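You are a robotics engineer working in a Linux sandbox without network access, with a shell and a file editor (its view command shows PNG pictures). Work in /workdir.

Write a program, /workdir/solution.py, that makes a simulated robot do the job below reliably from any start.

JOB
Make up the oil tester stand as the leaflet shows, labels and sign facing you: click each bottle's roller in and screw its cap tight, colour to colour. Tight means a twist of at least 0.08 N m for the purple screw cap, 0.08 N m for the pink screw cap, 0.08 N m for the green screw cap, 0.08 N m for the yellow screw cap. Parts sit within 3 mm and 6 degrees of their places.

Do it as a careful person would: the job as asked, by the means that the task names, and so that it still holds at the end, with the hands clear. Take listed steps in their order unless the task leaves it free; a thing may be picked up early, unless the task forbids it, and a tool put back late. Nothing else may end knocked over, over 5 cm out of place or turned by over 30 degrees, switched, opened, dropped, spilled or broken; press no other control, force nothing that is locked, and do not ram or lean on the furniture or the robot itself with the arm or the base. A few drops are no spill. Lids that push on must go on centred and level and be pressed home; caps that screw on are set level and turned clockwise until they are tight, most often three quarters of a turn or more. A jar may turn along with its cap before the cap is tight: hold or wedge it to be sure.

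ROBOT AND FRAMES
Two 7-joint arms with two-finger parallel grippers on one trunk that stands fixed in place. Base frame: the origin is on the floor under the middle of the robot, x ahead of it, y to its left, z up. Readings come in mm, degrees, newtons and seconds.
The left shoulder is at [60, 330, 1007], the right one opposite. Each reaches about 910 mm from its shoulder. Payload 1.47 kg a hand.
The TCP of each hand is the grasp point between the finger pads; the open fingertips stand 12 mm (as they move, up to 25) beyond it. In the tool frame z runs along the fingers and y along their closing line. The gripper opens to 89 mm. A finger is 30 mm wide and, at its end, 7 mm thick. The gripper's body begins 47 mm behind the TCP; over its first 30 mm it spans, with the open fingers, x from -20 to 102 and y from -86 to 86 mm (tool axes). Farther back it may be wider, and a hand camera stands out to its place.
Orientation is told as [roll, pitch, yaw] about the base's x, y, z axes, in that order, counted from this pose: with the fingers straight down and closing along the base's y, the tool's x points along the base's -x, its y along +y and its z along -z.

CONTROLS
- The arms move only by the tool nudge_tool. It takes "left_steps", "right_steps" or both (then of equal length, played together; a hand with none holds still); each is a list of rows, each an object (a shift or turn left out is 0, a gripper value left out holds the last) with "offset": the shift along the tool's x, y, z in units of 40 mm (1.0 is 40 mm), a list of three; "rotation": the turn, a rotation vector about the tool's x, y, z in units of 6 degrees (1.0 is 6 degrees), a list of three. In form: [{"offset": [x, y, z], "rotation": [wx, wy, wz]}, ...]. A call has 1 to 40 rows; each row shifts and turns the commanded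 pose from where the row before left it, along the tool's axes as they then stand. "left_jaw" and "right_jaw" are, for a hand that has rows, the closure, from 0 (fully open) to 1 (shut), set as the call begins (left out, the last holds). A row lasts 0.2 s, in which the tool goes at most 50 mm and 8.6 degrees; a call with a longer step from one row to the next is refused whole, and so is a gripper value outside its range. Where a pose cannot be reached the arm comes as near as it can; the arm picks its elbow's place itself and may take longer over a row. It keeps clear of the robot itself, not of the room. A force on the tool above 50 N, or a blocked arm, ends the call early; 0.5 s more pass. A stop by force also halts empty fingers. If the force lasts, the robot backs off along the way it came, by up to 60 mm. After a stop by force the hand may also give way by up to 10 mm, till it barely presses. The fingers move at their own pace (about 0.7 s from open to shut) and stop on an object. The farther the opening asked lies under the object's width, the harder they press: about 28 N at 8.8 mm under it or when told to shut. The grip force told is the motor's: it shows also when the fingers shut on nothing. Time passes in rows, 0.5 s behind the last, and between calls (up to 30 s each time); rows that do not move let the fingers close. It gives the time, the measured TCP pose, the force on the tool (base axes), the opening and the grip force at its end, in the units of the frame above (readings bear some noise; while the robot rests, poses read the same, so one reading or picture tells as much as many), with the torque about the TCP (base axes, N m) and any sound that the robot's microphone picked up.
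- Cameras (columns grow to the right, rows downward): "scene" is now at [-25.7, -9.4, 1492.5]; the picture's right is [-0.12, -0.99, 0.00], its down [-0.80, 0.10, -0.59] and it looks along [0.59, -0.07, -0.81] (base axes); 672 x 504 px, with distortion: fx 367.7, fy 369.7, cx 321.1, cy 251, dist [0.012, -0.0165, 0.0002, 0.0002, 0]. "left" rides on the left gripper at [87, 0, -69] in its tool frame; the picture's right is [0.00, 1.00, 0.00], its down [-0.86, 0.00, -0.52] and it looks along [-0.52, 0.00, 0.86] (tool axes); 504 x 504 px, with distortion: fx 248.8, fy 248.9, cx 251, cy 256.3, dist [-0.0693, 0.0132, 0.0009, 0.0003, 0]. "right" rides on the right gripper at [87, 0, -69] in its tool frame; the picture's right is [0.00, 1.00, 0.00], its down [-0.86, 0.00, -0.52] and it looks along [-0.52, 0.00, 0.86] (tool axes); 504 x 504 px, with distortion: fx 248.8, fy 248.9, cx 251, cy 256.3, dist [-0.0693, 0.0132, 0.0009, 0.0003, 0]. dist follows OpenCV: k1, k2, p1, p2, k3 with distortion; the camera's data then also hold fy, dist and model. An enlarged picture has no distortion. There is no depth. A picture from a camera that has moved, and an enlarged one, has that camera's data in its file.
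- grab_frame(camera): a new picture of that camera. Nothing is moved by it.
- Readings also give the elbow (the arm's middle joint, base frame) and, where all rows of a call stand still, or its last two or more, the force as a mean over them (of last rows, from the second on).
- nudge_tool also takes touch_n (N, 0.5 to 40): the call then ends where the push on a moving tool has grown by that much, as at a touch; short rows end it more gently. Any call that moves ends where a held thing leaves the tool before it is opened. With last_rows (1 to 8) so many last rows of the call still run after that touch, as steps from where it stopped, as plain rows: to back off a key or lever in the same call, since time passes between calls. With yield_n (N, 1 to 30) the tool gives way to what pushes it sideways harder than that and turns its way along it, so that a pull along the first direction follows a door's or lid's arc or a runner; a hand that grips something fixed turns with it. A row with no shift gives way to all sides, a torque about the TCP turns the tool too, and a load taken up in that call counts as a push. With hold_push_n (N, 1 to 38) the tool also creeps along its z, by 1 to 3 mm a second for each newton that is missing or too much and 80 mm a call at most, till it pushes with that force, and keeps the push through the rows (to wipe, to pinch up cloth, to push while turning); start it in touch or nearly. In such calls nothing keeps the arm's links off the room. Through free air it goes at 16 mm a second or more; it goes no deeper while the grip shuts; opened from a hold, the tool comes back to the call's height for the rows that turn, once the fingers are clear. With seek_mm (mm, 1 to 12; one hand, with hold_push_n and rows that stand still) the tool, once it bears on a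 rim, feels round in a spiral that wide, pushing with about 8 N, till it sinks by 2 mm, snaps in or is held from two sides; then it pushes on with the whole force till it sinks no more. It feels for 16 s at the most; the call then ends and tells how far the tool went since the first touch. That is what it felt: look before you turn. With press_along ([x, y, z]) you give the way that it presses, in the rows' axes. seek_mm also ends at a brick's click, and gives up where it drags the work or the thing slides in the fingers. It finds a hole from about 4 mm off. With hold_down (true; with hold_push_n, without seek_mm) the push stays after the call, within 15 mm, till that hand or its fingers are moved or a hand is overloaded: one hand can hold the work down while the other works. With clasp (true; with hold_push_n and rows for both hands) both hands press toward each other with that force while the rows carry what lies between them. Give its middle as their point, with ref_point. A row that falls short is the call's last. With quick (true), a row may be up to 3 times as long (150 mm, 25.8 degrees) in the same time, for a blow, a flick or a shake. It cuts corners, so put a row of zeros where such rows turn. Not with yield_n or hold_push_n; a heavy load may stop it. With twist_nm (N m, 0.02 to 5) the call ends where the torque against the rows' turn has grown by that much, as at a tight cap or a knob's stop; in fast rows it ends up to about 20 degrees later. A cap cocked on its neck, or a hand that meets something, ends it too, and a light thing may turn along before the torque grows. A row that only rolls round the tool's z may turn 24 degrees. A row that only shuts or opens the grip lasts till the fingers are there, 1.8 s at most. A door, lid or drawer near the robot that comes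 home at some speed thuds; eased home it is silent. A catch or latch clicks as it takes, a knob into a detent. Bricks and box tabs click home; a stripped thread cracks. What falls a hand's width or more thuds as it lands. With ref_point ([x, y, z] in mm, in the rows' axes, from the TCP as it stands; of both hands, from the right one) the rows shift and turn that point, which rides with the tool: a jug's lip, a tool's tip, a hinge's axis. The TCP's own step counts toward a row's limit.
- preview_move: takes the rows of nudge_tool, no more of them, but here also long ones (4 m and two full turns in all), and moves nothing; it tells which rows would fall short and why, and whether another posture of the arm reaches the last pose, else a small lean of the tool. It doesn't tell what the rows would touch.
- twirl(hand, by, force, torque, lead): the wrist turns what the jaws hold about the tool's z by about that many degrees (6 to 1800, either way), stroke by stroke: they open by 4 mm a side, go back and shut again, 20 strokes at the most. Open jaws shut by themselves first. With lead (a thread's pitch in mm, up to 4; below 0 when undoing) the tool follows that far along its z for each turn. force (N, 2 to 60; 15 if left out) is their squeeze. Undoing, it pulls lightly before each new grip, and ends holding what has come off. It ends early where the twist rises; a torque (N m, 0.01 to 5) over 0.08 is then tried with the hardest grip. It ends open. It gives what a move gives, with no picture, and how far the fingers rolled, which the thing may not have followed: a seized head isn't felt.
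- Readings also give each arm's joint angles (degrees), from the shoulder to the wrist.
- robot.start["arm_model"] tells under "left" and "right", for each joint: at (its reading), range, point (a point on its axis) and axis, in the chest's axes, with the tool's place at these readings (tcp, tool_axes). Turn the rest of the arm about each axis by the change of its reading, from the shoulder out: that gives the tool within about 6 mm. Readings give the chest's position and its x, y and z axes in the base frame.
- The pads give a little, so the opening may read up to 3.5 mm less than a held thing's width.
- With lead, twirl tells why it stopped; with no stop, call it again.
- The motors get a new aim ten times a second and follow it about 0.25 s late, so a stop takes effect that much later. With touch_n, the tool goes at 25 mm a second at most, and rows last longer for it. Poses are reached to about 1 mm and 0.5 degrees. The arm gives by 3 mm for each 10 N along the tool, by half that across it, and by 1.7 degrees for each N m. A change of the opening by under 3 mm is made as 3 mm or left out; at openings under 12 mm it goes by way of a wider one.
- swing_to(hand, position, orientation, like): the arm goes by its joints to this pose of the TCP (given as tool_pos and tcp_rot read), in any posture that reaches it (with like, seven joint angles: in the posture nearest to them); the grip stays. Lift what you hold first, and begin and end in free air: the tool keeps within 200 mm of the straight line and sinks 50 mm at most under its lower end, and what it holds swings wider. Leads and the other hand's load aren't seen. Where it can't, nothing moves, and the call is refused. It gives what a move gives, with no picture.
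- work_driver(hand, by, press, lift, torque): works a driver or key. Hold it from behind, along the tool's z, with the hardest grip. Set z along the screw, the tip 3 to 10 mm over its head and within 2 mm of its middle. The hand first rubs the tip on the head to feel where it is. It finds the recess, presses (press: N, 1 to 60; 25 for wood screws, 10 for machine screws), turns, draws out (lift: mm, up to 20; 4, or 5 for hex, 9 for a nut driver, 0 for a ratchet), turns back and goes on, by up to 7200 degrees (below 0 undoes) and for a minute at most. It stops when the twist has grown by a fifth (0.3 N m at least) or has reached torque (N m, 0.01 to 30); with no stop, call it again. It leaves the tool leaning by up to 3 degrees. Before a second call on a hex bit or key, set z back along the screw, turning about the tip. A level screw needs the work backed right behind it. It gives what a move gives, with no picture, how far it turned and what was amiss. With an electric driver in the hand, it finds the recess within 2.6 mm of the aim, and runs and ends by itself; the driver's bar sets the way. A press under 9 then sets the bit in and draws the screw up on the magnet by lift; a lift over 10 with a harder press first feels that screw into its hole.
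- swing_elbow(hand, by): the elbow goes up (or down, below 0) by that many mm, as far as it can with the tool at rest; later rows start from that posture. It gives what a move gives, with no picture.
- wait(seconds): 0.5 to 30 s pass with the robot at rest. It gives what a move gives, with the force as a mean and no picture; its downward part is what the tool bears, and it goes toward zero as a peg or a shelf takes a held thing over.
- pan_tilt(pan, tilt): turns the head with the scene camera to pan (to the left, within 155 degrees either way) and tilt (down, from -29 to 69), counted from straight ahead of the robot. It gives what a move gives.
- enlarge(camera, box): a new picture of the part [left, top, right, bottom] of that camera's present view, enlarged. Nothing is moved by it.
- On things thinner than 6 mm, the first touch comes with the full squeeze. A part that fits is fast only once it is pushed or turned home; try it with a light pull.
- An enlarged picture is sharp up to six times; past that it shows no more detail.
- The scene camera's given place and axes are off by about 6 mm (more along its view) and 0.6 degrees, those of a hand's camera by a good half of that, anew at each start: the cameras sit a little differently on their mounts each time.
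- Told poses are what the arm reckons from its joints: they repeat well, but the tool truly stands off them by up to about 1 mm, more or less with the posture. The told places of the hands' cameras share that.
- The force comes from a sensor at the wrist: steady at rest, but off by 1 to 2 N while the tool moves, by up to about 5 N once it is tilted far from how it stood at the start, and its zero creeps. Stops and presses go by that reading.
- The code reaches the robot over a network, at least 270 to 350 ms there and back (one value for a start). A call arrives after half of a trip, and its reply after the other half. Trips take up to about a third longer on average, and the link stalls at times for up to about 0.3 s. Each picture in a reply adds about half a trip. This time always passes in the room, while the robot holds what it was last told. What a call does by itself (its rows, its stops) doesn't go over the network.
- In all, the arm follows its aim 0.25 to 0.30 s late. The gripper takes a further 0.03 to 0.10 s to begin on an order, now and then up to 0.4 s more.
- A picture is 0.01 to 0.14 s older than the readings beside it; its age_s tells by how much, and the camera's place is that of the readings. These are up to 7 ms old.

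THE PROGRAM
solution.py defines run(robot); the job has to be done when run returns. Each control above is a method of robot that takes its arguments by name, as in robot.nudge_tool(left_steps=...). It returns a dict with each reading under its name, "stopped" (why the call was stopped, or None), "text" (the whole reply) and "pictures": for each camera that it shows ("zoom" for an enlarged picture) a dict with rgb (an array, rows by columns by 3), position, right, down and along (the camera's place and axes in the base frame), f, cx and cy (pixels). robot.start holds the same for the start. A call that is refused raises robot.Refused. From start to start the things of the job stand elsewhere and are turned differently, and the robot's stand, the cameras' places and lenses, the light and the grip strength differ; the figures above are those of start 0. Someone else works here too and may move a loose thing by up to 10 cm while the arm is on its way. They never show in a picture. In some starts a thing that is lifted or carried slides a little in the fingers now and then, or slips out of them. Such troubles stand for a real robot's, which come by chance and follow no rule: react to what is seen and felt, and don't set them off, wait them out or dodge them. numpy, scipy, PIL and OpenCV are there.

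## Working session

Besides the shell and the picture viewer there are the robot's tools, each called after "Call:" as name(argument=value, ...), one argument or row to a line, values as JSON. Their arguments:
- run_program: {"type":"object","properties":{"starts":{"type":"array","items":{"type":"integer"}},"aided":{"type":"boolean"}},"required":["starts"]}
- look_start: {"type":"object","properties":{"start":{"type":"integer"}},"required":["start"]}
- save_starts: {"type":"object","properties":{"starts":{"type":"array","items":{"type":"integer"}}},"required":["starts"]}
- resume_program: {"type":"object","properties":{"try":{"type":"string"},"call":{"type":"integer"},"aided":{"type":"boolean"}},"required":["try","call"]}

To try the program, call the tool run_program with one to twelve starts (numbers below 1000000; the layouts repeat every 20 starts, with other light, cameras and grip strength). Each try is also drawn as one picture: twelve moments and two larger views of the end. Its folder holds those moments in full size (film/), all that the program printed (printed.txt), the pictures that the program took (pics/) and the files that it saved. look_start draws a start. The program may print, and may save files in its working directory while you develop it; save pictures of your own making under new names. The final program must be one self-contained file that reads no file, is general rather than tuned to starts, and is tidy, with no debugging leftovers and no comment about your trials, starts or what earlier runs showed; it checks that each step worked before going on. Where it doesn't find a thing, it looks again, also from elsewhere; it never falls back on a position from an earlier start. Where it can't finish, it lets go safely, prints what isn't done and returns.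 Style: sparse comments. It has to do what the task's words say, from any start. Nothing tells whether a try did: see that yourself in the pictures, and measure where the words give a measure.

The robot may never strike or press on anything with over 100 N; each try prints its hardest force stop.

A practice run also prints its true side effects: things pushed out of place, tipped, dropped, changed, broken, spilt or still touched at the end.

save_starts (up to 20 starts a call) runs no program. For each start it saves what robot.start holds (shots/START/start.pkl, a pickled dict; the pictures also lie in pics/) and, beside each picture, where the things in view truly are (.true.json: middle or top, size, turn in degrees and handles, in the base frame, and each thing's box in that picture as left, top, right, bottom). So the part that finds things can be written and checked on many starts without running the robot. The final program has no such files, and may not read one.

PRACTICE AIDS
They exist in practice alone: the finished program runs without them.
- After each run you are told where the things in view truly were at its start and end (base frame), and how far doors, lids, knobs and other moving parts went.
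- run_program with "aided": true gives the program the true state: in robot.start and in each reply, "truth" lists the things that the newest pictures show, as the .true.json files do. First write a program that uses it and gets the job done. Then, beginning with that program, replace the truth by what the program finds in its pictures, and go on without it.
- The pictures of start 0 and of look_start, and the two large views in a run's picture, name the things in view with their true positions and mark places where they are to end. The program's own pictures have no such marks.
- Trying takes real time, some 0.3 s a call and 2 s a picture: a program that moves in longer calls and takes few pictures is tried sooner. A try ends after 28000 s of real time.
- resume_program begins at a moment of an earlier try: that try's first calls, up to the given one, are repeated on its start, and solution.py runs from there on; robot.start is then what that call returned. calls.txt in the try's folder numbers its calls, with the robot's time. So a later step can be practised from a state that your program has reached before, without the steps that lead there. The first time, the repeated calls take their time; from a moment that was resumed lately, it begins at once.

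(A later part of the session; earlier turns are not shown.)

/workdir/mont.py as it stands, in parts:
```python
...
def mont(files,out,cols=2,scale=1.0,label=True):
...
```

```bash
cd /workdir; cat dev/base.py; cat dev/m1.py
```

```text
import time, pickle
import numpy as np, cv2
from scipy.spatial.transform import Rotation as Rot
np.set_printoptions(precision=2,suppress=True,linewidth=200)
R0=np.diag([-1.,1,-1])
def rpy2R(r): return Rot.from_euler('xyz',r,degrees=True).as_matrix()@R0
def R2rpy(R): return Rot.from_matrix(R@R0).as_euler('xyz',degrees=True)
def rz(a): return Rot.from_euler('z',a,degrees=True).as_matrix()
def ry(a): return Rot.from_euler('y',a,degrees=True).as_matrix()
def rx(a): return Rot.from_euler('x',a,degrees=True).as_matrix()
def rows_between(p0,Ra,p1,Rb,step=45.,turn=8.,n=None):
    w=Rot.from_matrix(Ra.T@Rb).as_rotvec(degrees=True)
    d=np.asarray(p1,float)-p0
    if n is None: n=max(1,int(np.ceil(np.linalg.norm(d)/step)),int(np.ceil(np.linalg.norm(w)/turn)))
    rows=[];R=Ra.copy();dR=Rot.from_rotvec(w/n,degrees=True).as_matrix()
    for i in range(n):
        rows.append({'offset':(R.T@d/n/40).tolist(),'rotation':(w/n/6).tolist()});R=R@dR
    return rows
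class Bot:
    def __init__(s,robot):
        s.r=robot;s.last=dict(robot.start);s.log=[]
    def upd(s,r):
        s.last.update(r);return r
    def pose(s,h): return np.array(s.last[h+'_tool_pos'],float),rpy2R(s.last[h+'_tcp_rot'])
    def go(s,h,way,jaw=None,step=45.,turn=8.,rest=0,verbose=True,**kw):
        p,R=s.pose(h);rows=[]
        for q,Q in way:
            q=p if q is None else np.array(q,float);Q=R if Q is None else Q
            rows+=rows_between(p,R,q,Q,step,turn);p,R=q,Q
        rows+=[{'offset':[0,0,0]}]*rest
        while rows:
            a={h+'_steps':rows[:40]};rows=rows[40:]
            if jaw is not None:a[h+'_jaw']=jaw
            t=time.time();r=s.upd(s.r.nudge_tool(**a,**kw))
        p1,R1=s.pose(h)
        if verbose: print(h,'t',r['t'],'to',p,'err',p1-p,'rot err',Rot.from_matrix(R1@R.T).as_rotvec(degrees=True),'F',r[h+'_force'],'T',r[h+'_torque'],'w',r[h+'_gripper_width'],r[h+'_grip_force'],'q',r[h+'_joint angles'],'stop',r['stopped'],'pics',list(r.get('pictures',{})),'real %.1f'%(time.time()-t),flush=True)
        return r
    def jaw(s,h,j,n=1,**kw):
        r=s.upd(s.r.nudge_tool(**{h+'_steps':[{'offset':[0,0,0]}]*n,h+'_jaw':j},**kw))
        print(h,'jaw',j,'t',r['t'],'w',r[h+'_gripper_width'],r[h+'_grip_force'],'F',r[h+'_force'],r['stopped'],flush=True);return r
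    def zoom(s,cam,box,name=None):
        t=time.time();r=s.r.enlarge(camera=cam,box=[int(b) for b in box]);p=r['pictures']['zoom']
        if name: s.save(name,p,cam)
        return p
    def save(s,name,p,cam=None):
        d=dict(p);d['state']={k:v for k,v in s.last.items() if k not in('pictures','arm_model')};d['cam']=cam
        pickle.dump(d,open(name+'.pkl','wb'))
def lean(yaw=0,tilt=0,side=0): return rz(yaw)@rx(side)@ry(-tilt)@rpy2R([0,0,180])
def project(p,X):
    d=np.asarray(X,float)-p['position'];x=d@p['right']/(d@p['along']);y=d@p['down']/(d@p['along'])
    if 'dist' in p:
        k1,k2,p1,p2,k3=p['dist'];r=x*x+y*y;g=1+k1*r+k2*r*r+k3*r**3
        x,y=x*g+2*p1*x*y+p2*(r+2*x*x),y*g+p1*(r+2*y*y)+2*p2*x*y
    return np.stack([p['cx']+p['f']*x,p['cy']+p.get('fy',p['f'])*y],-1)
def handcam(b,h):
    p,R=b.pose(h);c=dict(b.r.start['pictures'][h]);c['position']=p+R@[87,0,-69.7];c['right']=R@[0,1,0];c['down']=R@[-.8556,0,-.5177];c['along']=R@[-.5177,0,.8556];return c
def zoom_at(b,h,X,half_mm,name):
    c=handcam(b,h);u,v=project(c,X);s=half_mm*c['f']/((np.array(X)-c['position'])@c['along']);s=min(max(s,42),250)
    u=np.clip(u,s,504-s);v=np.clip(v,s,504-s)
    return b.zoom(h,[u-s,v-s,u+s,v+s],name)
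SIDE={'left':1,'right':-1}
def home(b):
    for h in ('left','right'):
        p,R=b.pose(h)
        b.go(h,[([430,300*SIDE[h],1060],None)],verbose=False)
    for h in ('left','right'):
        r=b.upd(b.r.swing_to(hand=h,position=[560,330*SIDE[h],1000],orientation=R2rpy(lean(0,15)).tolist(),like=[0,0,0,115,0,45,0]))
        print(h,r[h+'_joint angles'],r[h+'_tool_pos'],r[h+'_tcp_rot'],r['stopped'],r['t'])
def unlean(R):
    a=Rot.from_matrix(R@rpy2R([0,0,180]).T).as_euler('ZXY',degrees=True);return np.array([a[0],-a[2],a[1]])
def glide(b,h,way,jaw=None,step=40.,turn=7.,rest=0,verbose=True,check=True,**kw):
    p,R=b.pose(h);a=unlean(R);pts=[]
    for q,c in way:
        q=p if q is None else np.array(q,float);c=a if c is None else np.array(list(c)+[0]*(3-len(c)),float)
        n=max(1,int(np.ceil(np.linalg.norm(q-p)/step)),int(np.ceil(np.linalg.norm(c-a)/turn)))
        pts+=[(p+(q-p)*k/n,lean(*(a+(c-a)*k/n))) for k in range(1,n+1)];p,a=q,c
    r=b.go(h,pts,jaw=jaw,step=50,turn=8.5,rest=rest,verbose=verbose,**kw)
    if check and np.linalg.norm(b.pose(h)[0]-p)>5: raise RuntimeError(('not arrived',h,p,b.pose(h)[0],r['stopped']))
    return r
SHOULDER={'left':np.array([60,330,1007.]),'right':np.array([60,-330,1007.])}
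def tipz(w): return np.sqrt(55**2-(w/2-9)**2)-29.9
UP=np.array([0,0,1.])
class Arm:
    def __init__(s,b,h):
        s.b,s.h=b,h;s.p=np.array([560,330*SIDE[h],1000.]);s.a=np.array([0,15,0.]);s.ref=np.zeros(3);s.cp,s.cR=s.p.copy(),lean(*s.a)
    def rd(s,k): return np.array(s.b.last[s.h+'_'+k])
    def sync(s):
        s.p,R=s.b.pose(s.h);s.a=unlean(R);s.cp,s.cR=s.p.copy(),R
    def row(s,p,a):
        d=np.round(s.cR.T@(p-s.cp),1);w=np.round(Rot.from_matrix(s.cR.T@lean(*a)).as_rotvec(degrees=True),1)
        s.cp=s.cp+s.cR@d;s.cR=s.cR@Rot.from_rotvec(w,degrees=True).as_matrix();return {'offset':(d/40).tolist(),'rotation':(w/6).tolist()}
    def at(s): return s.p+lean(*s.a)@s.ref
    def real(s):
        P,R=s.b.pose(s.h);return P+R@s.ref
    def mv(s,way,jaw=None,step=40.,turn=7.,rest=0,tag=None,**kw):
        p,a=s.at(),s.a;poses=[(s.p,s.a)]
        for q,c in way:
            q=p if q is None else np.array(q,float);c=a if c is None else np.array(list(c)+[0]*(3-len(c)),float)
            n=max(1,int(np.ceil(np.linalg.norm(q-p)/step)),int(np.ceil(np.linalg.norm(c-a)/turn)))
            for k in range(1,n+1):
                ak=a+(c-a)*k/n;poses.append((p+(q-p)*k/n-lean(*ak)@s.ref,ak))
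            p,a=q,c
        poses+=[poses[-1]]*rest
        if jaw is not None: kw[s.h+'_jaw']=float(np.clip(1-jaw/88.9,0,1))
        while len(poses)>1:
            part,poses=poses[:41],poses[40:]
            rows=[s.row(*x) for x in part[1:]]
            r=s.b.upd(s.b.r.nudge_tool(**{s.h+'_steps':rows},**kw));s.p,s.a=part[-1]
            if r['stopped']:
                s.sync()
                if "row's line" in r['stopped']:
                    d=part[-1][0]-part[0][0]
                    if np.allclose(part[0][1],part[-1][1]) and d@d>0: s.p,s.a=part[0][0]+d*((s.p-part[0][0])@d)/(d@d),part[0][1];s.cp,s.cR=s.p.copy(),lean(*s.a)
                break
        P,R=s.b.pose(s.h)
        o=[l for l in r['text'].split('\n') if not l.startswith(('left','right','chest','head','t:','stopped'))]
        if tag is not None: print(f"{s.h[0]} {tag} t{r['t']} ref{s.real().round(1)} e{(P-s.p).round(1)} a{unlean(R).round(1)} F{s.rd('force')} T{s.rd('torque')} w{s.rd('gripper_width')}",(r['stopped'] or '')[8:75],o or '',flush=True)
        return r
    def by(s,d,**kw): return s.mv([(s.at()+d,None)],**kw)
    def settle(s,q,tag=None):
        for k in range(3):
            e=np.array(q)-s.real()
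            if np.linalg.norm(e[:2])<0.3: break
            s.by(e,rest=1,tag=tag)
    def park(s): s.ref=np.zeros(3);s.mv([([s.p[0],s.p[1],max(s.p[2],920)],None),([560,330*SIDE[s.h],1000],(0,15))])
    def radial(s,q): d=np.array(q[:2])-SHOULDER[s.h][:2];return np.degrees(np.arctan2(d[1],d[0]))
def tru(b,name,show=True):
    r=b.r.grab_frame(camera='scene')
    for t in r.get('truth',[]):
        if name in t['name']:
            if show: print('   TRUTH',t['name'],t['centre'],t['yaw'],t['tilt'],t['foot_top_z'])
            return t
SOCK={'purple':125,'pink':67,'green':9,'yellow':-49};BOT={'purple':'calm','pink':'love','green':'luck','yellow':'joy'}
def bottle(b,arms,col):
    for k in range(3):
        t=tru(b,BOT[col]);x,y,_=t['centre'];A=arms['left' if y>0 else 'right'];A.ref=np.array([0,0,12.]);g=np.array([x,y,749+54.])
        A.mv([(g+[-60,0,110],(t['yaw']+90,31)),(g+[0,0,50],None)],jaw=42);A.mv([(g,None)],step=20,rest=1)
        A.mv([],jaw=0,rest=3);r=A.by([0,0,95],step=25,tag='lift')
        if not r['stopped']: break
        A.park()
    q=np.array([719.,SOCK[col],779+54.])
    A.mv([(q+[0,0,65],(0,31)),(q+[0,0,6],None)],rest=1);A.settle(q+[0,0,6])
    A.by([0,0,-35],step=3,touch_n=5,tag='seat');A.mv([],jaw=40,rest=3);A.by([0,0,70]);A.park();tru(b,BOT[col])
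def roller(b,arms,col):
    t=tru(b,col+' roller');x,y,_=t['centre'];A=arms['left' if y>0 else 'right'];A.ref=np.array([-6,0,20.]);g=np.array([x,y,771.5])
    A.mv([(g+[0,0,100],(0,15)),(g+[0,0,5],None)],jaw=24,rest=1);A.settle(g+[0,0,5]);A.by([0,0,-5],rest=1)
    A.mv([],jaw=0,rest=3,tag='grip');A.by([0,0,20],step=5);A.by([0,0,80],tag='lift')
    q=np.array([719.,SOCK[col],858.]);A.mv([(q+[0,0,15],(A.radial(q),15)),(q,None)],rest=1);A.settle(q)
    A.by([0,0,-20],step=1.5,touch_n=3,tag='touch');tru(b,col+' roller')
    return A
def click(b,A):
    q=A.real();r=A.by([0,0,-22],step=1.5,touch_n=20,tag='press')
    A.mv([(q+[0,0,-1],None)],step=5,rest=1);A.mv([],jaw=28,rest=3);A.by([0,0,40]);A.park()
def cap(b,arms,col,tilt=15,half=60):
    t=tru(b,col+' screw');x,y,_=t['centre'];A=arms['left' if y>0 else 'right'];A.ref=np.array([0,0,12.]);g=np.array([x,y,773.])
    A.mv([(g+[0,0,100],(0,tilt)),(g+[0,0,25],None)],jaw=36,rest=1);A.settle(g+[0,0,25]);A.by([0,0,-25],step=10,rest=1)
    A.mv([],jaw=0,rest=3,tag='grip');A.by([0,0,30],step=10);A.by([0,0,90],tag='lift')
    q=np.array([719.,SOCK[col],880.]);y0=A.radial(q)+half;A.mv([(q+[0,0,13],(y0,tilt)),(q,None)],rest=1);A.settle(q)
    A.by([0,0,-40],step=2,touch_n=3,tag='touch');tru(b,col+' screw');q=A.at()
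    for k in range(12):
        A.mv([(q+[0,0,-2.5],None)],step=1)
        r=A.mv([(q+[0,0,-2.5-half/60],(y0-2*half,tilt))],turn=6,twist_nm=0.08,tag='turn')
        if r['stopped']: print(r['stopped']);break
        q[2]=A.real()[2]
        A.mv([(q,None)]);A.mv([],jaw=32,rest=2);A.mv([(None,(y0,tilt))],turn=8);A.mv([],jaw=0,rest=3)
    tru(b,col+' screw');return A
def holder(b,arms):
    t=tru(b,'holder');x,y,_=t['centre'];A=arms['right'];A.ref=np.array([0,0,14.]);g=np.array([x,y,749+43.])
    A.mv([(g+[-40,0,110],(0,35)),(g+[0,0,55],None)],jaw=48,rest=1);A.settle(g+[0,0,55]);b.zoom('right',[126,126,378,378],'h0');A.by([0,0,-55],step=15,rest=1)
    A.mv([],jaw=0,rest=3,tag='grip');A.by([0,0,30],step=10);A.by([0,0,30],tag='lift');tru(b,'holder');b.zoom('right',[126,126,378,378],'h1')
    q=np.array([732.,-108,779+43+6]);A.mv([(q+[0,-30,25],(75,35)),(q,None)],rest=1);A.settle(q);tru(b,'holder');b.zoom('right',[126,126,378,378],'h2')
    A.by([0,0,-40],step=3,touch_n=5,tag='seat');tru(b,'holder');A.mv([],jaw=44,rest=3);A.by([0,-20,70]);A.park();tru(b,'holder')
def sign(b,arms):
    t=tru(b,'sign');x,y,_=t['centre'];A=arms['left'];A.ref=np.array([0,0,25.]);g=np.array([x-3,y-35,872.])
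    A.mv([([700,260,930],(-90,45,10)),(g+[0,0,35],None)],jaw=20,rest=1,tag='over');A.settle(g+[0,0,35]);b.zoom('left',[126,126,378,378],'g0');A.by([0,0,-35],step=10,rest=1,tag='down');b.zoom('left',[126,126,378,378],'g1')
    print(A.rd('joint angles'))
    A.mv([],jaw=0,rest=4,tag='grip');tru(b,'sign');A.by([-1,0,10],step=3,tag='lift');tru(b,'sign');A.by([-2,0,15],step=3,tag='lift');tru(b,'sign')
    A.mv([(A.at()+[-20,0,25],(-90,45,5))],tag='lift');t=tru(b,'sign');b.zoom('left',[0,0,504,504],'g2')
    d=A.real()-t['centre'];n=rz(0)@ry(-5)@[0,0,62.5];q=np.array([777.,38,779+6])+n+d
    A.mv([(q+[0,0,10],None),(q,None)],rest=1,tag='hover');A.settle(q);tru(b,'sign');print(A.rd('joint angles'));b.zoom('left',[0,0,504,504],'g3')
    A.by(-n/62.5*30,step=2,touch_n=3,tag='seat');tru(b,'sign');A.mv([],jaw=20,rest=3,tag='open');tru(b,'sign');A.by([0,0,50]);A.park();tru(b,'sign');tru(b,'stand')
```

```bash
cd /workdir; cat dev/e8h.py dev/e8.py dev/e9.py; cat dev/vis0.py; cat dev/c6.py; cat dev/c5.py; cat show.py mont.py
```

```text
def stretch(h,q,a,ref):
    R=lean(*a);F=np.array(q)-R@ref-247*R[:,2]-SHOULDER[h];al=F@R[:,2];return np.hypot(al,np.sqrt(F@F-al*al)-76)
def truth(b):
    return {t['name']:t for t in b.r.grab_frame(camera='scene').get('truth',[])}
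def get(b,name):
    for n,t in truth(b).items():
        if name in n: return t
def short(t): return None if t is None else (t['centre'],t['yaw'],t['tilt'])
def stretch(h,q,a,ref):
    R=lean(*a);F=np.array(q)-R@ref-247*R[:,2]-SHOULDER[h];al=F@R[:,2];return np.hypot(al,np.sqrt(F@F-al*al)-76)
def truth(b):
    return {t['name']:t for t in b.r.grab_frame(camera='scene').get('truth',[])}
def get(b,name):
    for n,t in truth(b).items():
        if name in n: return t
def short(t): return None if t is None else (t['centre'],t['yaw'],t['tilt'])
def carry(b,arms,name,ref,dz,tilt,jaw,square,to,yaw_to):
    for k in range(4):
        t=get(b,name)
        if t is None or t['tilt']>20: print('SKIP',name,short(t));return
        x,y,_=t['centre'];A=arms['left' if y>0 else 'right'];A.ref=np.array(ref,float);g=np.array([x,y,t['foot_top_z'][0]+dz]);yaw=t['yaw']+90 if square else 0
        if abs(yaw)>70: print('SKIP yaw',name,short(t));return
        T=tilt(A) if callable(tilt) else tilt
        A.mv([([x-40,y,910],(yaw,T)),(g+[0,0,50],None)],jaw=jaw);t2=get(b,name)
        if t2 and np.linalg.norm(np.array(t2['centre'])-t['centre'])>2: print('MOVED',name,b.last['t'],short(t),short(t2));A.park();continue
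        A.settle(g+[0,0,50]);A.by([0,0,-50],step=15,rest=1);A.mv([],jaw=0,rest=3)
        if A.rd('gripper_width')<8: print('EMPTY',name,short(t),short(get(b,name)));A.mv([],jaw=jaw,rest=2);A.park();continue
        tg=b.last['t'];q=np.array(to,float);z=max(q[2]+8,835+dz+8)
        r=A.by([0,0,25],step=8)
        if not r['stopped']: r=A.mv([([x,y,z],None),([q[0],q[1],z],(yaw_to(A,T),T)),(q,None)],step=30,rest=1)
        if r['stopped']:
            print('STOP',name,round(b.last['t']-tg,1),A.real().round(),r['stopped'][8:60],'from',short(t),'to',short(get(b,name)));A.mv([],jaw=jaw,rest=2);A.park();continue
        A.settle(q);t3=get(b,name)
        if t3:
            d=np.array([t3['centre'][0],t3['centre'][1],t3['foot_top_z'][0]+dz])-A.real()
            if np.linalg.norm(d)>2.2 or t3['tilt']>2: print('SLID',name,d.round(1),t3['tilt'],A.rd('gripper_width'));A.by(-d,rest=1)
        return A
def run(robot):
    b=Bot(robot);home(b);arms={h:Arm(b,h) for h in SIDE};t0=truth(b);have={}
    for col in SOCK:
        A=have[col]=carry(b,arms,BOT[col],[0,0,12],54,31,42,True,[719,SOCK[col],779+54+6],lambda A,T:0)
        if A: A.by([0,0,-35],step=3,touch_n=5);A.mv([],jaw=40,rest=3);A.by([0,0,70]);A.park()
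    for col in SOCK:
        if not have[col]: continue
        q=[719,SOCK[col],858]
        A=have[col]=carry(b,arms,col+' roller',[-6,0,20],18.5,lambda A:next(T for T in range(15,40,2) if stretch(A.h,q,(A.radial(q),T),A.ref)<630),24,False,q,lambda A,T:A.radial(q))
        if A:
            A.by([0,0,-20],step=1.5,touch_n=3);p=A.real();r=A.by([0,0,-25]-3*lean(A.a[0],90)[:,2],step=1.5,touch_n=18)
            if 'snap' not in r['text']: print('NOSNAP',col,p.round(1),A.real().round(1),r['stopped'],short(get(b,col+' roller')))
            A.mv([(p+[0,0,-1],None)],step=5,rest=1);A.mv([],jaw=28,rest=3);A.by([0,0,40]);A.park()
    for col in SOCK:
        if not have[col]: continue
        q=np.array([719,SOCK[col],880.]);half=lambda A,T:60 if T<20 else 45
        A=carry(b,arms,col+' screw',[0,0,12],24,lambda A:next(T for T in range(15,45,2) if stretch(A.h,q,(A.radial(q)+half(A,T),T),A.ref)<634),36,False,q,lambda A,T:A.radial(q)+half(A,T))
        if A:
            A.by([0,0,-40],step=2,touch_n=3);q=A.at();y0,T,_=A.a;h=half(A,T);tot=0;z0=q[2]
            for k in range(12):
                A.mv([(q+[0,0,-2.5],None)],step=1);r=A.mv([(q+[0,0,-2.5-h/60],(y0-2*h,T))],turn=6,twist_nm=0.08);tot+=y0-A.a[0];q[2]=A.real()[2]
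                if r['stopped']: break
                A.mv([(q,None)]);A.mv([],jaw=32,rest=2);A.mv([(None,(y0,T))],turn=8);A.mv([],jaw=0,rest=3)
            y1=A.a[0];r=A.mv([(None,(y1-28,T))],turn=1.5,twist_nm=0.2)
            print(col[:2],int(T),int(tot),int(y1-A.a[0]),round(z0-q[2],1),'S' if r['stopped'] else A.rd('torque')[2],r.get('heard') or '',end=' | ')
            A.mv([],jaw=34,rest=3);A.by([0,0,40]);A.park()
    A=carry(b,arms,'holder',[0,0,14],43,35,48,False,[732,-108,828],lambda A,T:75)
    if A: A.by([0,0,-40],step=3,touch_n=5);A.mv([],jaw=44,rest=3);A.by([0,-20,70]);A.park()
    print(int(b.last['t']))
N=[0]
def snap(b,h,box,name):
    r=b.r.enlarge(camera=h,box=[int(x) for x in box]);p=dict(r['pictures']['zoom']);p['truth']=r.get('truth');N[0]+=1;b.save('%03d_%s'%(N[0],name),p,h)
def look(b,h,X,half,name):
    c=handcam(b,h);u,v=project(c,X);s=half*c['f']/((np.array(X)-c['position'])@c['along']);s=min(max(s,42),250)
    u=np.clip(u,s,504-s);v=np.clip(v,s,504-s);snap(b,h,[u-s,v-s,u+s,v+s],name)
def survey(b,A,tag):
    A.ref=np.zeros(3)
    for y in (150,310):
        A.mv([([555,10+y*SIDE[A.h],945],(0,31))],jaw=88,rest=1);snap(b,A.h,[72,0,432,360],tag)
def calib(b,A):
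    A.ref=np.zeros(3);A.mv([([600,10+60*SIDE[A.h],930],(0,31))],jaw=88,rest=1);snap(b,A.h,[52,0,452,400],'stand')
    A.mv([([640,10+20*SIDE[A.h],880],(0,31))],rest=1);snap(b,A.h,[0,0,504,504],'standnear')
    for w in (88.9,26.7):
        A.mv([],jaw=w,rest=3);p,R=b.pose(A.h)
        for sg in (1,-1): look(b,A.h,p+R@[5,sg*(w/2+6),0],28,'finger')
    A.park()
def carry(b,arms,name,ref,dz,tilt,jaw,square,to,yaw_to,kind):
    for k in range(3):
        t=get(b,name)
        if t is None or t['tilt']>20: print('SKIP',name,short(t));return
        x,y,_=t['centre'];A=arms['left' if y>0 else 'right'];A.ref=np.array(ref,float);g=np.array([x,y,t['foot_top_z'][0]+dz]);yaw=t['yaw']+90 if square else 0
        if abs(yaw)>70: print('SKIP yaw',name,short(t));return
        T=tilt(A) if callable(tilt) else tilt;f=rz(yaw)[:,0]
        A.mv([(np.r_[g[:2],890]-25*f,(yaw,T))],jaw=70,rest=1);look(b,A.h,t['centre'],50,'pre_'+kind);t2=get(b,name)
        if t2 and np.linalg.norm(np.array(t2['centre'])-t['centre'])>2: print('MOVED',name,b.last['t'],short(t),short(t2));A.park();continue
        A.mv([(g+[0,0,45],None)],jaw=jaw,rest=1);A.settle(g+[0,0,45]);A.by([0,0,-45],step=15,rest=1);A.mv([],jaw=0,rest=3)
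        if A.rd('gripper_width')<8: print('EMPTY',name,short(t),short(get(b,name)));A.mv([],jaw=jaw,rest=2);A.park();continue
        look(b,A.h,g,35,'grip_'+kind)
        tg=b.last['t'];q=np.array(to,float);z=max(q[2]+25,835+dz+25);y1=yaw_to(A,T);hov=q+[0,0,22]-32*rz(y1)[:,0]
        r=A.mv([([x,y,z],None),([hov[0],hov[1],z],(y1,T)),(hov,None)],step=25,rest=1)
        if r['stopped']:
            print('STOP',name,round(b.last['t']-tg,1),A.real().round(),r['stopped'][8:60],'from',short(t),'to',short(get(b,name)));A.mv([],jaw=jaw,rest=2);A.park();survey(b,A,'dropped');A.park();continue
        look(b,A.h,A.real(),35,'held_'+kind);look(b,A.h,[q[0],q[1],779],110,'hoverstand_'+kind)
        if kind in('roller','cap'): look(b,A.h,[q[0],q[1],835],35,'neck_'+kind)
        A.mv([(q+[0,0,22],None)],rest=1);t3=get(b,name)
        if t3:
            d=np.array([t3['centre'][0],t3['centre'][1],t3['foot_top_z'][0]+dz])-A.real()
            if np.linalg.norm(d)>4 or t3['tilt']>4: print('SLID',name,d.round(1),t3['tilt'],A.rd('gripper_width'));q=q-d
        A.mv([(q,None)],step=10,rest=1);A.settle(q)
        return A
def after(b,A,q,kind):
    A.mv([(np.r_[q[:2],905]-30*rz(A.a[0])[:,0],None)],jaw=70,rest=1);look(b,A.h,q,50,'after_'+kind);A.park()
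def run(robot):
    b=Bot(robot);home(b);arms={h:Arm(b,h) for h in SIDE};have={}
    b.upd(robot.pan_tilt(pan=0,tilt=45));snap(b,'scene',[186,140,486,365],'scene')
    for A in arms.values(): survey(b,A,'survey');calib(b,A)
    for col in ('purple','yellow','green'):
        A=have[col]=carry(b,arms,BOT[col],[0,0,12],54,31,42,True,[719,SOCK[col],779+54+6],lambda A,T:0,'bottle')
        if A: A.by([0,0,-35],step=3,touch_n=5);A.mv([],jaw=40,rest=3);A.by([0,0,70]);after(b,A,[719,SOCK[col],820],'bottle')
    for col in ('purple','yellow','green'):
        if not have[col]: continue
        q=[719,SOCK[col],858]
        A=have[col]=carry(b,arms,col+' roller',[-6,0,20],18.5,lambda A:next(T for T in range(15,40,2) if stretch(A.h,q,(A.radial(q),T),A.ref)<630),24,False,q,lambda A,T:A.radial(q),'roller')
        if A:
            A.by([0,0,-20],step=1.5,touch_n=3);p=A.real();r=A.by([0,0,-25]-3*lean(A.a[0],90)[:,2],step=1.5,touch_n=18)
            if 'snap' not in r['text']: print('NOSNAP',col)
            A.mv([(p+[0,0,-1],None)],step=5,rest=1);A.mv([],jaw=28,rest=3);A.by([0,0,40]);after(b,A,[719,SOCK[col],835],'roller')
    for col in ('purple','yellow','green'):
        if not have[col]: continue
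        q=np.array([719,SOCK[col],880.])
        A=carry(b,arms,col+' screw',[0,0,12],24,lambda A:next(T for T in range(15,45,2) if stretch(A.h,q,(A.radial(q),T),A.ref)<630),36,False,q,lambda A,T:A.radial(q),'cap')
        if A: A.by([0,0,-40],step=2,touch_n=3);A.mv([],jaw=34,rest=3);A.by([0,0,40]);after(b,A,[719,SOCK[col],850],'cap')
    A=carry(b,arms,'holder',[0,0,14],43,35,48,False,[732,-108,828],lambda A,T:75,'holder')
    if A: A.by([0,0,-40],step=3,touch_n=5);A.mv([],jaw=44,rest=3);A.by([0,-20,90]);after(b,A,[732,-108,800],'holder')
    A=arms['left'];A.ref=np.array([0,0,25.]);A.mv([([740,255,925],(0,31))],jaw=70,rest=1);look(b,'left',[809,255,850],90,'pre_sign')
    g=np.array([806,220,872.]);A.mv([([700,260,930],(-90,45,10)),(g+[0,0,35],None)],jaw=50,rest=1);look(b,'left',[809,235,870],70,'over_sign');A.mv([],jaw=20,rest=2);A.settle(g+[0,0,35]);A.by([0,0,-35],step=10,rest=1)
    A.mv([],jaw=0,rest=4);A.by([-3,0,25],step=3);A.mv([(A.at()+[-20,0,35],(-90,45,5))]);q=np.array([766.,3,906.5]);A.mv([(q+[0,0,25],None)],rest=1)
    snap(b,'left',[0,0,504,504],'held_sign');snap(b,'scene',[286,170,386,245],'held_sign_scene')
    B=arms['right'];B.ref=np.zeros(3);B.mv([([560,-130,900],(35,55))],jaw=88,rest=1);look(b,'right',[770,38,850],110,'held_sign_other');B.park()
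    A.mv([(q,None)],rest=1);A.settle(q);A.by([2.6,0,-30],step=2,touch_n=3);A.mv([],jaw=20,rest=3);A.by([0,0,50]);A.mv([([720,38,935],(0,31))],jaw=70,rest=1);look(b,'left',[775,38,850],90,'after_sign');A.park()
    for A in arms.values(): survey(b,A,'last');A.mv([([600,10+60*SIDE[A.h],930],(0,31))],jaw=88,rest=1);snap(b,A.h,[52,0,452,400],'standfull');A.park()
import sys,glob,pickle
sys.path.insert(0,'/workdir/dev')
from base import *
from scipy.optimize import least_squares
class V:
    def __init__(s,f):
        d=pickle.load(open(f,'rb')) if isinstance(f,str) else f
        s.d=d;s.rgb=d['rgb'];s.img=cv2.GaussianBlur(d['rgb'].astype(np.float32),(0,0),0.8)
        C=np.c_[d['right'],d['down'],d['along']];U,_,W=np.linalg.svd(C);s.C=U@W;s.p=np.array(d['position'],float)
        s.f,s.c=d['f'],np.array([d['cx'],d['cy']]);s.st=d['state'];s.h=d['cam']
        if s.h in('left','right'):
            s.tp=np.array(s.st[s.h+'_tool_pos']);s.tR=rpy2R(s.st[s.h+'_tcp_rot']);s.w=s.st[s.h+'_gripper_width']
    def cam(s,D): return s.p+s.C@D[:3], s.C@Rot.from_rotvec(D[3:6],degrees=True).as_matrix()
    def proj(s,X,D):
        p,C=s.cam(D);q=(X-p)@C;return s.c+s.f*(1+(D[6] if len(D)>6 else 0))*q[...,:2]/q[...,2:]
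    def back(s,uv,z,D):
        p,C=s.cam(D);d=np.c_[(np.atleast_2d(uv)-s.c)/s.f,np.ones(len(np.atleast_2d(uv)))]@C.T;return p+d*((z-p[2])/d[:,2:])
def search(img,uv,n,r,sign=0,prior=1.0):
    t=np.arange(-r-1,r+1.01,0.5);T=np.c_[-n[:,1],n[:,0]];P=0
    for k in(-2,0,2):
        g=(uv+k*T)[:,None]+t[None,:,None]*n[:,None]
        P=P+cv2.remap(img,g[...,0].astype(np.float32),g[...,1].astype(np.float32),cv2.INTER_LINEAR,borderMode=cv2.BORDER_REPLICATE)/3
    G=P[:,2:]-P[:,:-2];t=t[1:-1]
    if sign==0: G=np.linalg.norm(G,axis=2)
    else: G=sign*(G if G.ndim==2 else G.mean(2))
    k=np.clip(np.argmax(G*np.exp(-0.5*prior*(t/r)**2),1),1,len(t)-2);i=np.arange(len(k))
    k=np.clip(k+(G[i,k+1]>G[i,k])*1-(G[i,k-1]>G[i,k])*1,1,len(t)-2)
    a,b_,c=G[i,k-1],G[i,k],G[i,k+1];den=a-2*b_+c
    off=t[k]+0.5*np.clip(0.5*(a-c)/np.where(den<-1e-6,den,-1e9),-1,1)
    H,W=img.shape[:2];ok=(uv>3).all(1)&(uv[:,0]<W-4)&(uv[:,1]<H-4)&(b_>=a)&(b_>=c)
    return uv+off[:,None]*n,np.where(ok,b_,0)
def seg(a,b,n):
    a,b=np.array(a,float),np.array(b,float);t=np.linspace(0,1,n)[:,None];return a+(b-a)*t,np.tile((b-a)/np.linalg.norm(b-a),(n,1))
def rect(cx,cy,z,hx,hy,nx,ny,m=1.5):
    S=[seg([cx-hx+m,cy-hy,z],[cx+hx-m,cy-hy,z],nx),seg([cx+hx,cy-hy+m,z],[cx+hx,cy+hy-m,z],ny),seg([cx+hx-m,cy+hy,z],[cx-hx+m,cy+hy,z],nx),seg([cx-hx,cy+hy-m,z],[cx-hx,cy-hy+m,z],ny)]
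    return np.vstack([s[0] for s in S]),np.vstack([s[1] for s in S])
def circ(cx,cy,z,r,n):
    a=np.arange(n)*2*np.pi/n;return np.c_[cx+r*np.cos(a),cy+r*np.sin(a),np.full(n,z)],np.c_[-np.sin(a),np.cos(a),0*a]
def cat(S): return np.vstack([s[0] for s in S]),np.vstack([s[1] for s in S])
def normals(v,X,T,D):
    uv=v.proj(X,D);t=v.proj(X+0.1*T,D)-uv;t/=np.linalg.norm(t,axis=1,keepdims=True)+1e-12;return uv,np.c_[-t[:,1],t[:,0]]
from c5 import *
import c5
SG[:]=[1,1,-1,-1,-1,-1]
G0.update(y0=115.,sh=13.5,hx=-5,hy=-118,hr=16.,ly=28,lhx=1.5,lhy=61.4)
def setL(a):
    L=L0.copy();a=a.reshape(6,2,2)
    for i,ax in enumerate([(1,2),(0,1),(0,1),(0,2),(0,1),(0,2)]):
        L[i][:,ax]+=a[i,0]
        if i in(): L[i][:,ax]+=np.outer([1,-1],a[i,1])
    return L
if __name__=='__main__':
    data={k:[v for v in toolviews(*k) if not 50<v.w<60] for k in cal};keys=list(data)
    a=np.zeros(24);Ds=np.array([cal[k][:6] for k in keys]);D0=Ds.copy();D0[:,[0,4,5]]-=0
    for r in(14,8,4,3):
        E=[(i,v,*meas(v,setL(a),Ds[i],r)) for i,k in enumerate(keys) for v in data[k]]
        def res(x):
            L=setL(x[:24]);Ds=x[24:].reshape(-1,6);m=(Ds-D0).mean(0)
            return np.concatenate([((v.proj(fingers(L,v.w,v.k)[0][ok],Ds[i])-q)*n).sum(1) for i,v,ok,q,n in E]+[((Ds-D0)/[1,1,1,.3,.3,.3]).ravel()*.1,x[:24]*.3]+[m[[1,2,3]]*[3,3,10]]*100)
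        o=least_squares(res,np.r_[a,Ds.ravel()],loss='soft_l1',f_scale=0.4,max_nfev=25);a=o.x[:24];Ds=o.x[24:].reshape(-1,6);print(r,np.median(abs(o.fun[:-300])),np.std(o.fun))
    print(repr(setL(a).round(2).tolist()));print((Ds-D0).mean(0),(Ds-D0).std(0))
    pickle.dump((setL(a),dict(zip(keys,Ds))),open('fing.pkl','wb'))
    X0,T0=model(G0,'psl')
    for (run,h),D in zip(keys,Ds):
        P=[]
        for f in sorted(glob.glob(f'{run}/{h}_v*_all.pkl')):
            v=V(f);s=cal[run,h][7:]+[0,1,0,0]
            for r in(3,2,1.5):
                X,T=place(X0,T0,s);uv,n=normals(v,X,T,D);q,w=search(v.img,uv,n,r);ok=w>6
                s=least_squares(lambda s:((v.proj(place(X0,T0,s)[0][ok],D)-q[ok])*n[ok]).sum(1),s,loss='cauchy',f_scale=0.3).x
            P.append(s-[737,10,779,0])
        P=np.array(P);print(run[-6:],h,'x',P[:,0].round(1),'y',P[:,1].round(1),'z',P[:,2].round(1))
from c4 import *
def toolviews(run,h):
    Vs=[V(f) for f in sorted(glob.glob(f'{run}/{h}_*.pkl'))]
    Mp=np.mean([v.tR.T@(v.p-v.tp) for v in Vs],0);MC=Rot.from_matrix([v.tR.T@v.C for v in Vs]).mean().as_matrix()
    out=[]
    for j in(0,0.35,0.7):
        for k in(1,-1):
            v=V(f'{run}/{h}_f{j}_{k}.pkl');v.p,v.C=Mp,MC;v.k=k;v.g=np.sqrt(v.img.mean(2))*16;out.append(v)
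    return out
IDX=np.repeat(np.arange(6),NP)
def meas(v,L,D,r):
    X,T=fingers(L,v.w,v.k);uv,n=normals(v,X,T,D)
    q,s=search(v.img.mean(2),uv,n*(SG[IDX]*v.k)[:,None],r,sign=1);ok=(s>5)&((IDX!=5)|(v.w<40))
    return ok,q[ok],n[ok]
SG=np.array([1,1,1,-1,1,-1])
def setL(a):
    L=L0.copy();a=a.reshape(6,2)
    for i,ax in enumerate([(1,2),(0,1),(0,1),(0,2),(0,1),(0,2)]): L[i][:,ax]+=a[i]
    return L
if __name__=='__main__':
    data={k:toolviews(*k) for k in cal};keys=list(data)
    v=data[keys[0]][0];X,T=fingers(L0,v.w,1);uv,n=normals(v,X,T,cal[keys[0]][:6])
    g=v.img.mean(2);sm=lambda p:g[p[:,1].astype(int).clip(0,503),p[:,0].astype(int).clip(0,503)];d=sm(uv+12*n)-sm(uv-12*n);SG[:]=[np.sign(np.median(d[IDX==i])) for i in range(6)];SG[5]=SG[3];print(SG)
    a=np.zeros(12);Ds=np.array([cal[k][:6] for k in keys]);D0=Ds.copy()
    for r in(14,8,4,3):
        E=[(i,v,*meas(v,setL(a),Ds[i],r)) for i,k in enumerate(keys) for v in data[k]]
        def res(x):
            L=setL(x[:12]);Ds=x[12:].reshape(-1,6)
            return np.concatenate([((v.proj(fingers(L,v.w,v.k)[0][ok],Ds[i])-q)*n).sum(1) for i,v,ok,q,n in E]+[((Ds-D0)/[1,1,1,.3,.3,.3]).ravel()*.5,x[:12]*.3])
        o=least_squares(res,np.r_[a,Ds.ravel()],loss='soft_l1',f_scale=0.4,max_nfev=25);a=o.x[:12];Ds=o.x[12:].reshape(-1,6);print(r,np.median(abs(o.fun)),np.std(o.fun))
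    print(repr(setL(a).round(2)));print(Ds-D0);print((Ds-D0).mean(0),(Ds-D0).std(0))
    pickle.dump((setL(a),dict(zip(keys,Ds))),open('fing.pkl','wb'))
    for i,v,ok,q,n in E[:12]:
        e=((v.proj(fingers(setL(a),v.w,v.k)[0][ok],Ds[i])-q)*n).sum(1)*v.k;print(v.w,v.k,[round(float(np.median(e[IDX[ok]==j])),2) for j in range(6) if (IDX[ok]==j).any()])
import sys,pickle,cv2,glob,os
from mont import mont
d=sys.argv[1]
if d=='-': d=sorted(glob.glob('runs/*'))[-1]
ims=[]
for n in sys.argv[5:]:
    for f in sorted(glob.glob(f'{d}/{n}.pkl')):
        i=pickle.load(open(f,'rb'))['rgb'][:,:,::-1].copy();cv2.putText(i,os.path.basename(f)[:-4],(4,14),0,0.5,(0,255,255),1);ims.append(i)
mont(ims,sys.argv[2],int(sys.argv[3]),float(sys.argv[4]))
import sys,cv2,numpy as np
def mont(files,out,cols=2,scale=1.0,label=True):
    ims=[cv2.imread(f) if isinstance(f,str) else f for f in files]
    h=max(i.shape[0] for i in ims); w=max(i.shape[1] for i in ims)
    rows=(len(ims)+cols-1)//cols
    M=np.zeros((rows*h,cols*w,3),np.uint8)
    for k,i in enumerate(ims):
        i=i.copy()
        if label and isinstance(files[k],str): cv2.putText(i,files[k].split('/')[-1][:-4],(4,14),0,0.45,(0,255,255),1)
        M[(k//cols)*h:(k//cols)*h+i.shape[0],(k%cols)*w:(k%cols)*w+i.shape[1]]=i
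    if scale!=1: M=cv2.resize(M,None,fx=scale,fy=scale,interpolation=cv2.INTER_AREA if scale<1 else cv2.INTER_CUBIC)
    cv2.imwrite(out,M)
if __name__=='__main__':
    mont(sys.argv[4:],sys.argv[1],int(sys.argv[2]),float(sys.argv[3]))
```

```bash
cd /workdir; ls runs; ls runs/028_start12 | tr '\n' ' '; nproc; free -g; python3 -c "import cv2,scipy,numpy;print(cv2.__version__,scipy.__version__,numpy.__version__)"
```

```text
002_start1
003_start0
004_start0
005_start0
006_start3
007_start0
007_start4
008_start0
008_start1
008_start2
008_start3
008_start4
008_start5
009_start0
010_start0
011_start0
012_start0
013_start0
014_start1
014_start2
014_start3
015_start1
016_start1
017_start1
018_start1
019_start1
020_start1
021_start1
022_start1
023_start1
024_start1
025_start1
026_start1
027_start0
027_start10
027_start4
027_start5
027_start6
027_start7
027_start8
027_start9
028_start11
028_start12
028_start13
028_start14
028_start15
028_start16
001_scene.pkl 002_survey.pkl 003_survey.pkl 004_stand.pkl 005_standnear.pkl 006_finger.pkl 007_finger.pkl 008_finger.pkl 009_finger.pkl 010_survey.pkl 011_survey.pkl 012_stand.pkl 013_standnear.pkl 014_finger.pkl 015_finger.pkl 016_finger.pkl 017_finger.pkl 018_pre_bottle.pkl 019_grip_bottle.pkl 020_held_bottle.pkl 021_hoverstand_bottle.pkl 022_after_bottle.pkl 023_pre_bottle.pkl 024_grip_bottle.pkl 025_held_bottle.pkl 026_hoverstand_bottle.pkl 027_after_bottle.pkl 028_pre_bottle.pkl 029_grip_bottle.pkl 030_held_bottle.pkl 031_hoverstand_bottle.pkl 032_after_bottle.pkl 033_pre_roller.pkl 034_grip_roller.pkl 035_held_roller.pkl 036_hoverstand_roller.pkl 037_neck_roller.pkl 038_after_roller.pkl 039_pre_roller.pkl 040_grip_roller.pkl 041_held_roller.pkl 042_hoverstand_roller.pkl 043_neck_roller.pkl 044_after_roller.pkl 045_pre_roller.pkl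 046_grip_roller.pkl 047_held_roller.pkl 048_hoverstand_roller.pkl 049_neck_roller.pkl 050_after_roller.pkl 051_pre_cap.pkl 052_grip_cap.pkl 053_held_cap.pkl 054_hoverstand_cap.pkl 055_neck_cap.pkl 056_after_cap.pkl 057_pre_cap.pkl 058_grip_cap.pkl 059_held_cap.pkl 060_hoverstand_cap.pkl 061_neck_cap.pkl 062_after_cap.pkl 063_pre_cap.pkl 064_grip_cap.pkl 065_held_cap.pkl 066_hoverstand_cap.pkl 067_neck_cap.pkl 068_after_cap.pkl 069_pre_holder.pkl 070_grip_holder.pkl 071_held_holder.pkl 072_hoverstand_holder.pkl 073_after_holder.pkl 074_pre_sign.pkl 075_over_sign.pkl 076_held_sign.pkl 077_held_sign_scene.pkl 078_held_sign_other.pkl 079_after_sign.pkl 080_last.pkl 081_last.pkl 082_standfull.pkl 083_last.pkl 084_last.pkl 085_standfull.pkl calls.txt film film.png pics printed.txt solution.py 2
               total        used        free      shared  buff/cache   available
Mem:               3           0           3           0           0           3
Swap:              0           0           0
4.12.0 1.16.1 2.3.5
```

```bash
cd /workdir; python3 show.py runs/028_start12 /tmp/a.png 3 1.0 001_* 002_* 003_* 010_* 011_* 004_*; python3 - <<'E'
import pickle
d=pickle.load(open('runs/028_start12/003_survey.pkl','rb'))
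print({k:v for k,v in d.items() if k not in('rgb','truth','state')},d['rgb'].shape)
for t in d['truth']: print(t)
E
```

```text
{'position': array([ 593.3,  320.3, 1049.5]), 'right': array([-9.0e-04, -1.0e+00,  1.1e-03]), 'down': array([-1.0e+00,  9.0e-04,  1.9e-03]), 'along': array([-0.0019, -0.0011, -1.    ]), 'f': 318.4, 'cx': 250.8, 'cy': 362.3, 'age_s': 0.047, 'cam': 'left'} (504, 504, 3)
{'name': 'calm blend bottle', 'centre': [732.0, -200.0, 787.0], 'size': [26.0, 26.0, 76.0], 'yaw': -76.0, 'tilt': 0, 'foot_top_z': [749.0, 825.0]}
{'name': 'love blend bottle', 'centre': [735.0, -275.0, 787.0], 'size': [26.0, 26.0, 76.0], 'yaw': -112.0, 'tilt': 0, 'foot_top_z': [749.0, 825.0]}
{'name': 'luck blend bottle', 'centre': [732.0, 220.0, 787.0], 'size': [26.0, 26.0, 76.0], 'yaw': -99.0, 'tilt': 0, 'foot_top_z': [749.0, 825.0]}
{'name': 'joy blend bottle', 'centre': [735.0, 295.0, 787.0], 'size': [26.0, 26.0, 76.0], 'yaw': -63.0, 'tilt': 0, 'foot_top_z': [749.0, 825.0]}
{'name': 'oil sign', 'centre': [809.0, 255.0, 813.0], 'size': [120.0, 2.0, 125.0], 'yaw': -90.0, 'tilt': 0, 'foot_top_z': [751.0, 876.0]}
{'name': 'scent strip holder', 'centre': [802.0, -235.0, 788.0], 'size': [30.0, 30.0, 79.0], 'yaw': 0.0, 'tilt': 0, 'foot_top_z': [749.0, 828.0]}
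{'name': 'purple roller', 'centre': [602.0, 225.0, 764.0], 'size': [15.0, 15.0, 23.0], 'yaw': 0.0, 'tilt': 0, 'foot_top_z': [753.0, 776.0]}
{'name': 'purple screw cap', 'centre': [665.0, -270.0, 766.0], 'size': [23.0, 23.0, 34.0], 'yaw': 0.0, 'tilt': 0, 'foot_top_z': [749.0, 782.0]}
{'name': 'pink roller', 'centre': [602.0, -260.0, 764.0], 'size': [15.0, 15.0, 23.0], 'yaw': 0.0, 'tilt': 0, 'foot_top_z': [753.0, 776.0]}
{'name': 'pink screw cap', 'centre': [665.0, 220.0, 766.0], 'size': [23.0, 23.0, 34.0], 'yaw': 0.0, 'tilt': 0, 'foot_top_z': [749.0, 782.0]}
{'name': 'green roller', 'centre': [602.0, -205.0, 764.0], 'size': [15.0, 15.0, 23.0], 'yaw': 0.0, 'tilt': 0, 'foot_top_z': [753.0, 776.0]}
{'name': 'green screw cap', 'centre': [665.0, 290.0, 766.0], 'size': [23.0, 23.0, 34.0], 'yaw': 0.0, 'tilt': 0, 'foot_top_z': [749.0, 782.0]}
{'name': 'yellow roller', 'centre': [602.0, 280.0, 764.0], 'size': [15.0, 15.0, 23.0], 'yaw': 0.0, 'tilt': 0, 'foot_top_z': [753.0, 776.0]}
{'name': 'yellow screw cap', 'centre': [665.0, -200.0, 766.0], 'size': [23.0, 23.0, 34.0], 'yaw': 0.0, 'tilt': 0, 'foot_top_z': [749.0, 782.0]}
{'name': 'moon t-shirt', 'centre': [785.0, 531.0, 775.0], 'corners': [[769.0, 653.0, 745.0], [671.0, 561.0, 743.0], [837.0, 445.0, 800.0], [882.0, 529.0, 772.0]], 'top_z': 843.0, 'own_corners': [[810.0, 471.0, 741.0], [763.0, 522.0, 741.0], [797.0, 635.0, 742.0], [825.0, 555.0, 741.0]], 'lies_open': 0.17, 'neck': [806.0, 547.0, 817.0]}
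{'name': 'oil work board', 'centre': [702.0, 10.0, 753.0], 'size': [660.0, 270.0, 27.0], 'yaw': -90.0, 'tilt': 0, 'foot_top_z': [740.0, 767.0]}
```

View /tmp/a.png

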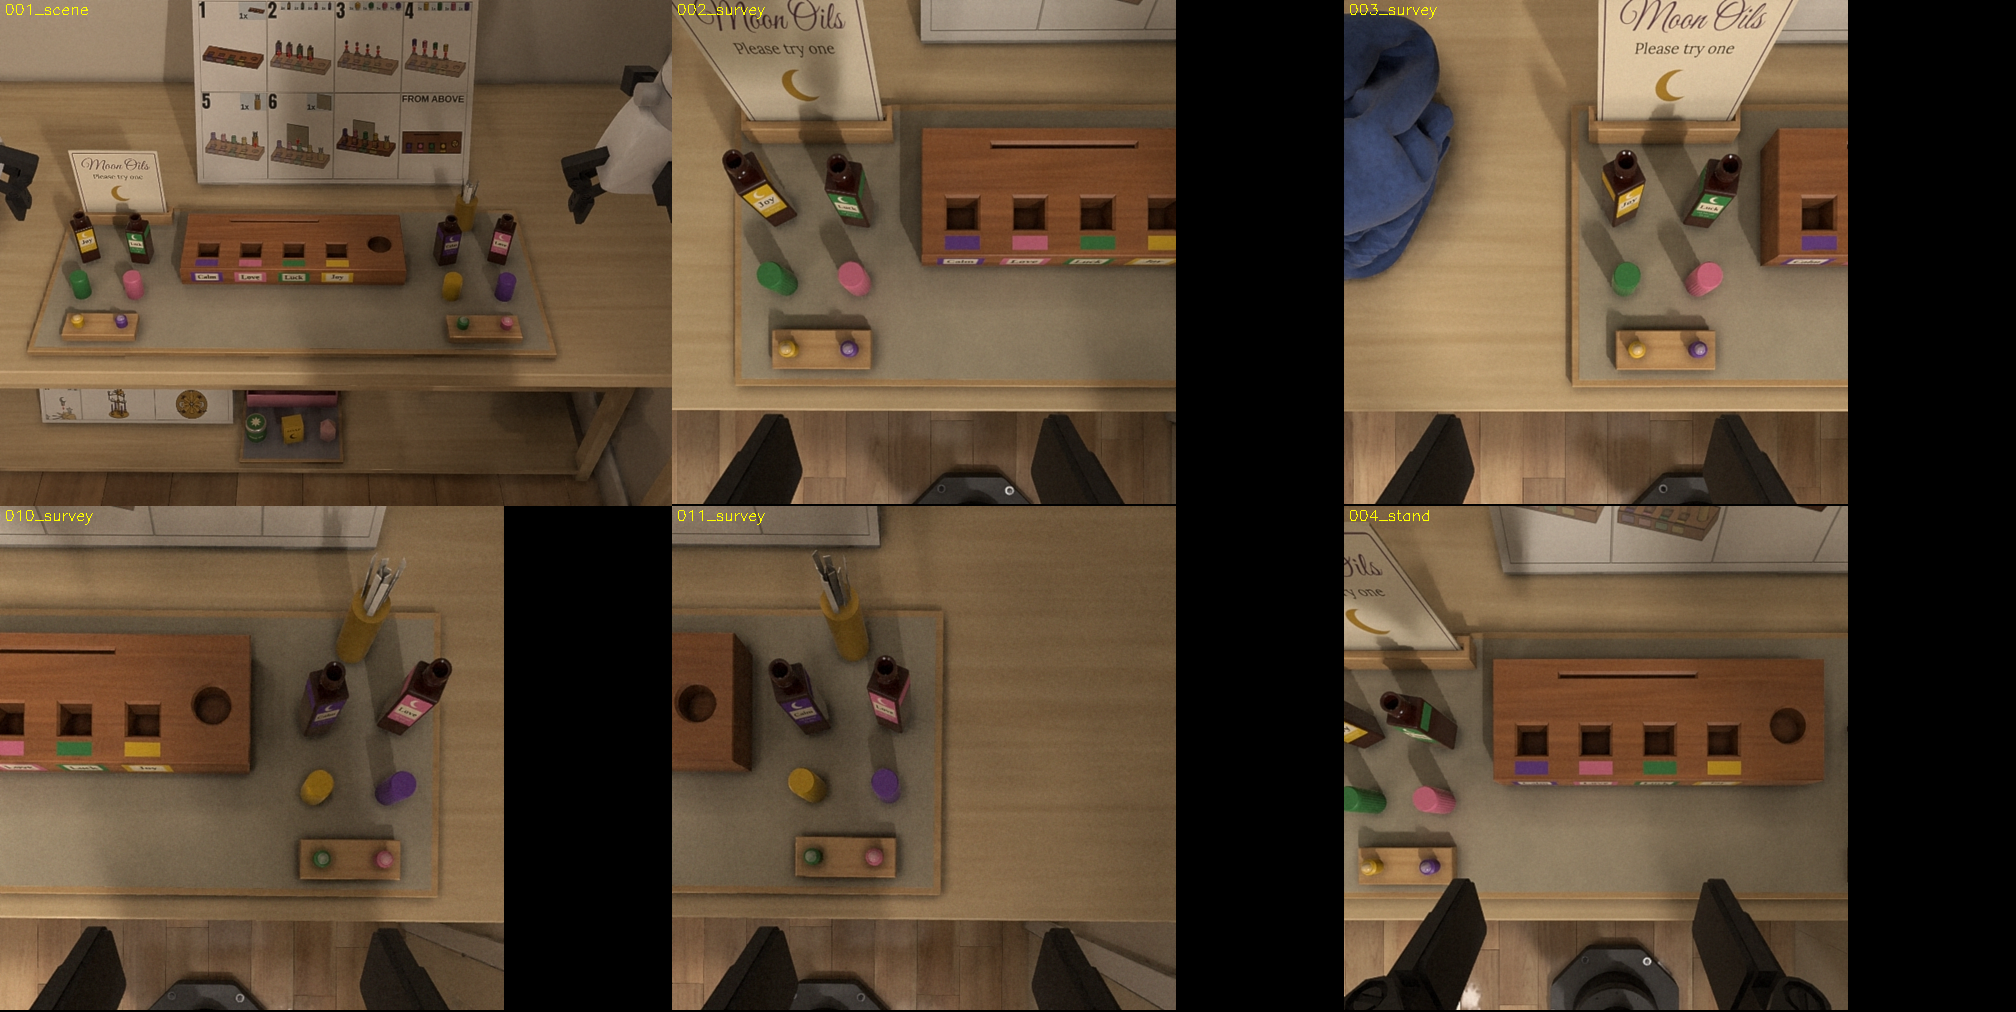

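```bash
cd /workdir; python3 - <<'E'
import pickle,glob,cv2
from mont import mont
ims=[]
for s in (11,13,14,15,16):
    for n in ('002','003','010','011'):
        ims.append(pickle.load(open(glob.glob(f'runs/028_start{s}/{n}_*')[0],'rb'))['rgb'][:400,:,::-1].copy())
mont(ims,'/tmp/a.png',4,0.8)
E
```

```text
(no output)
```

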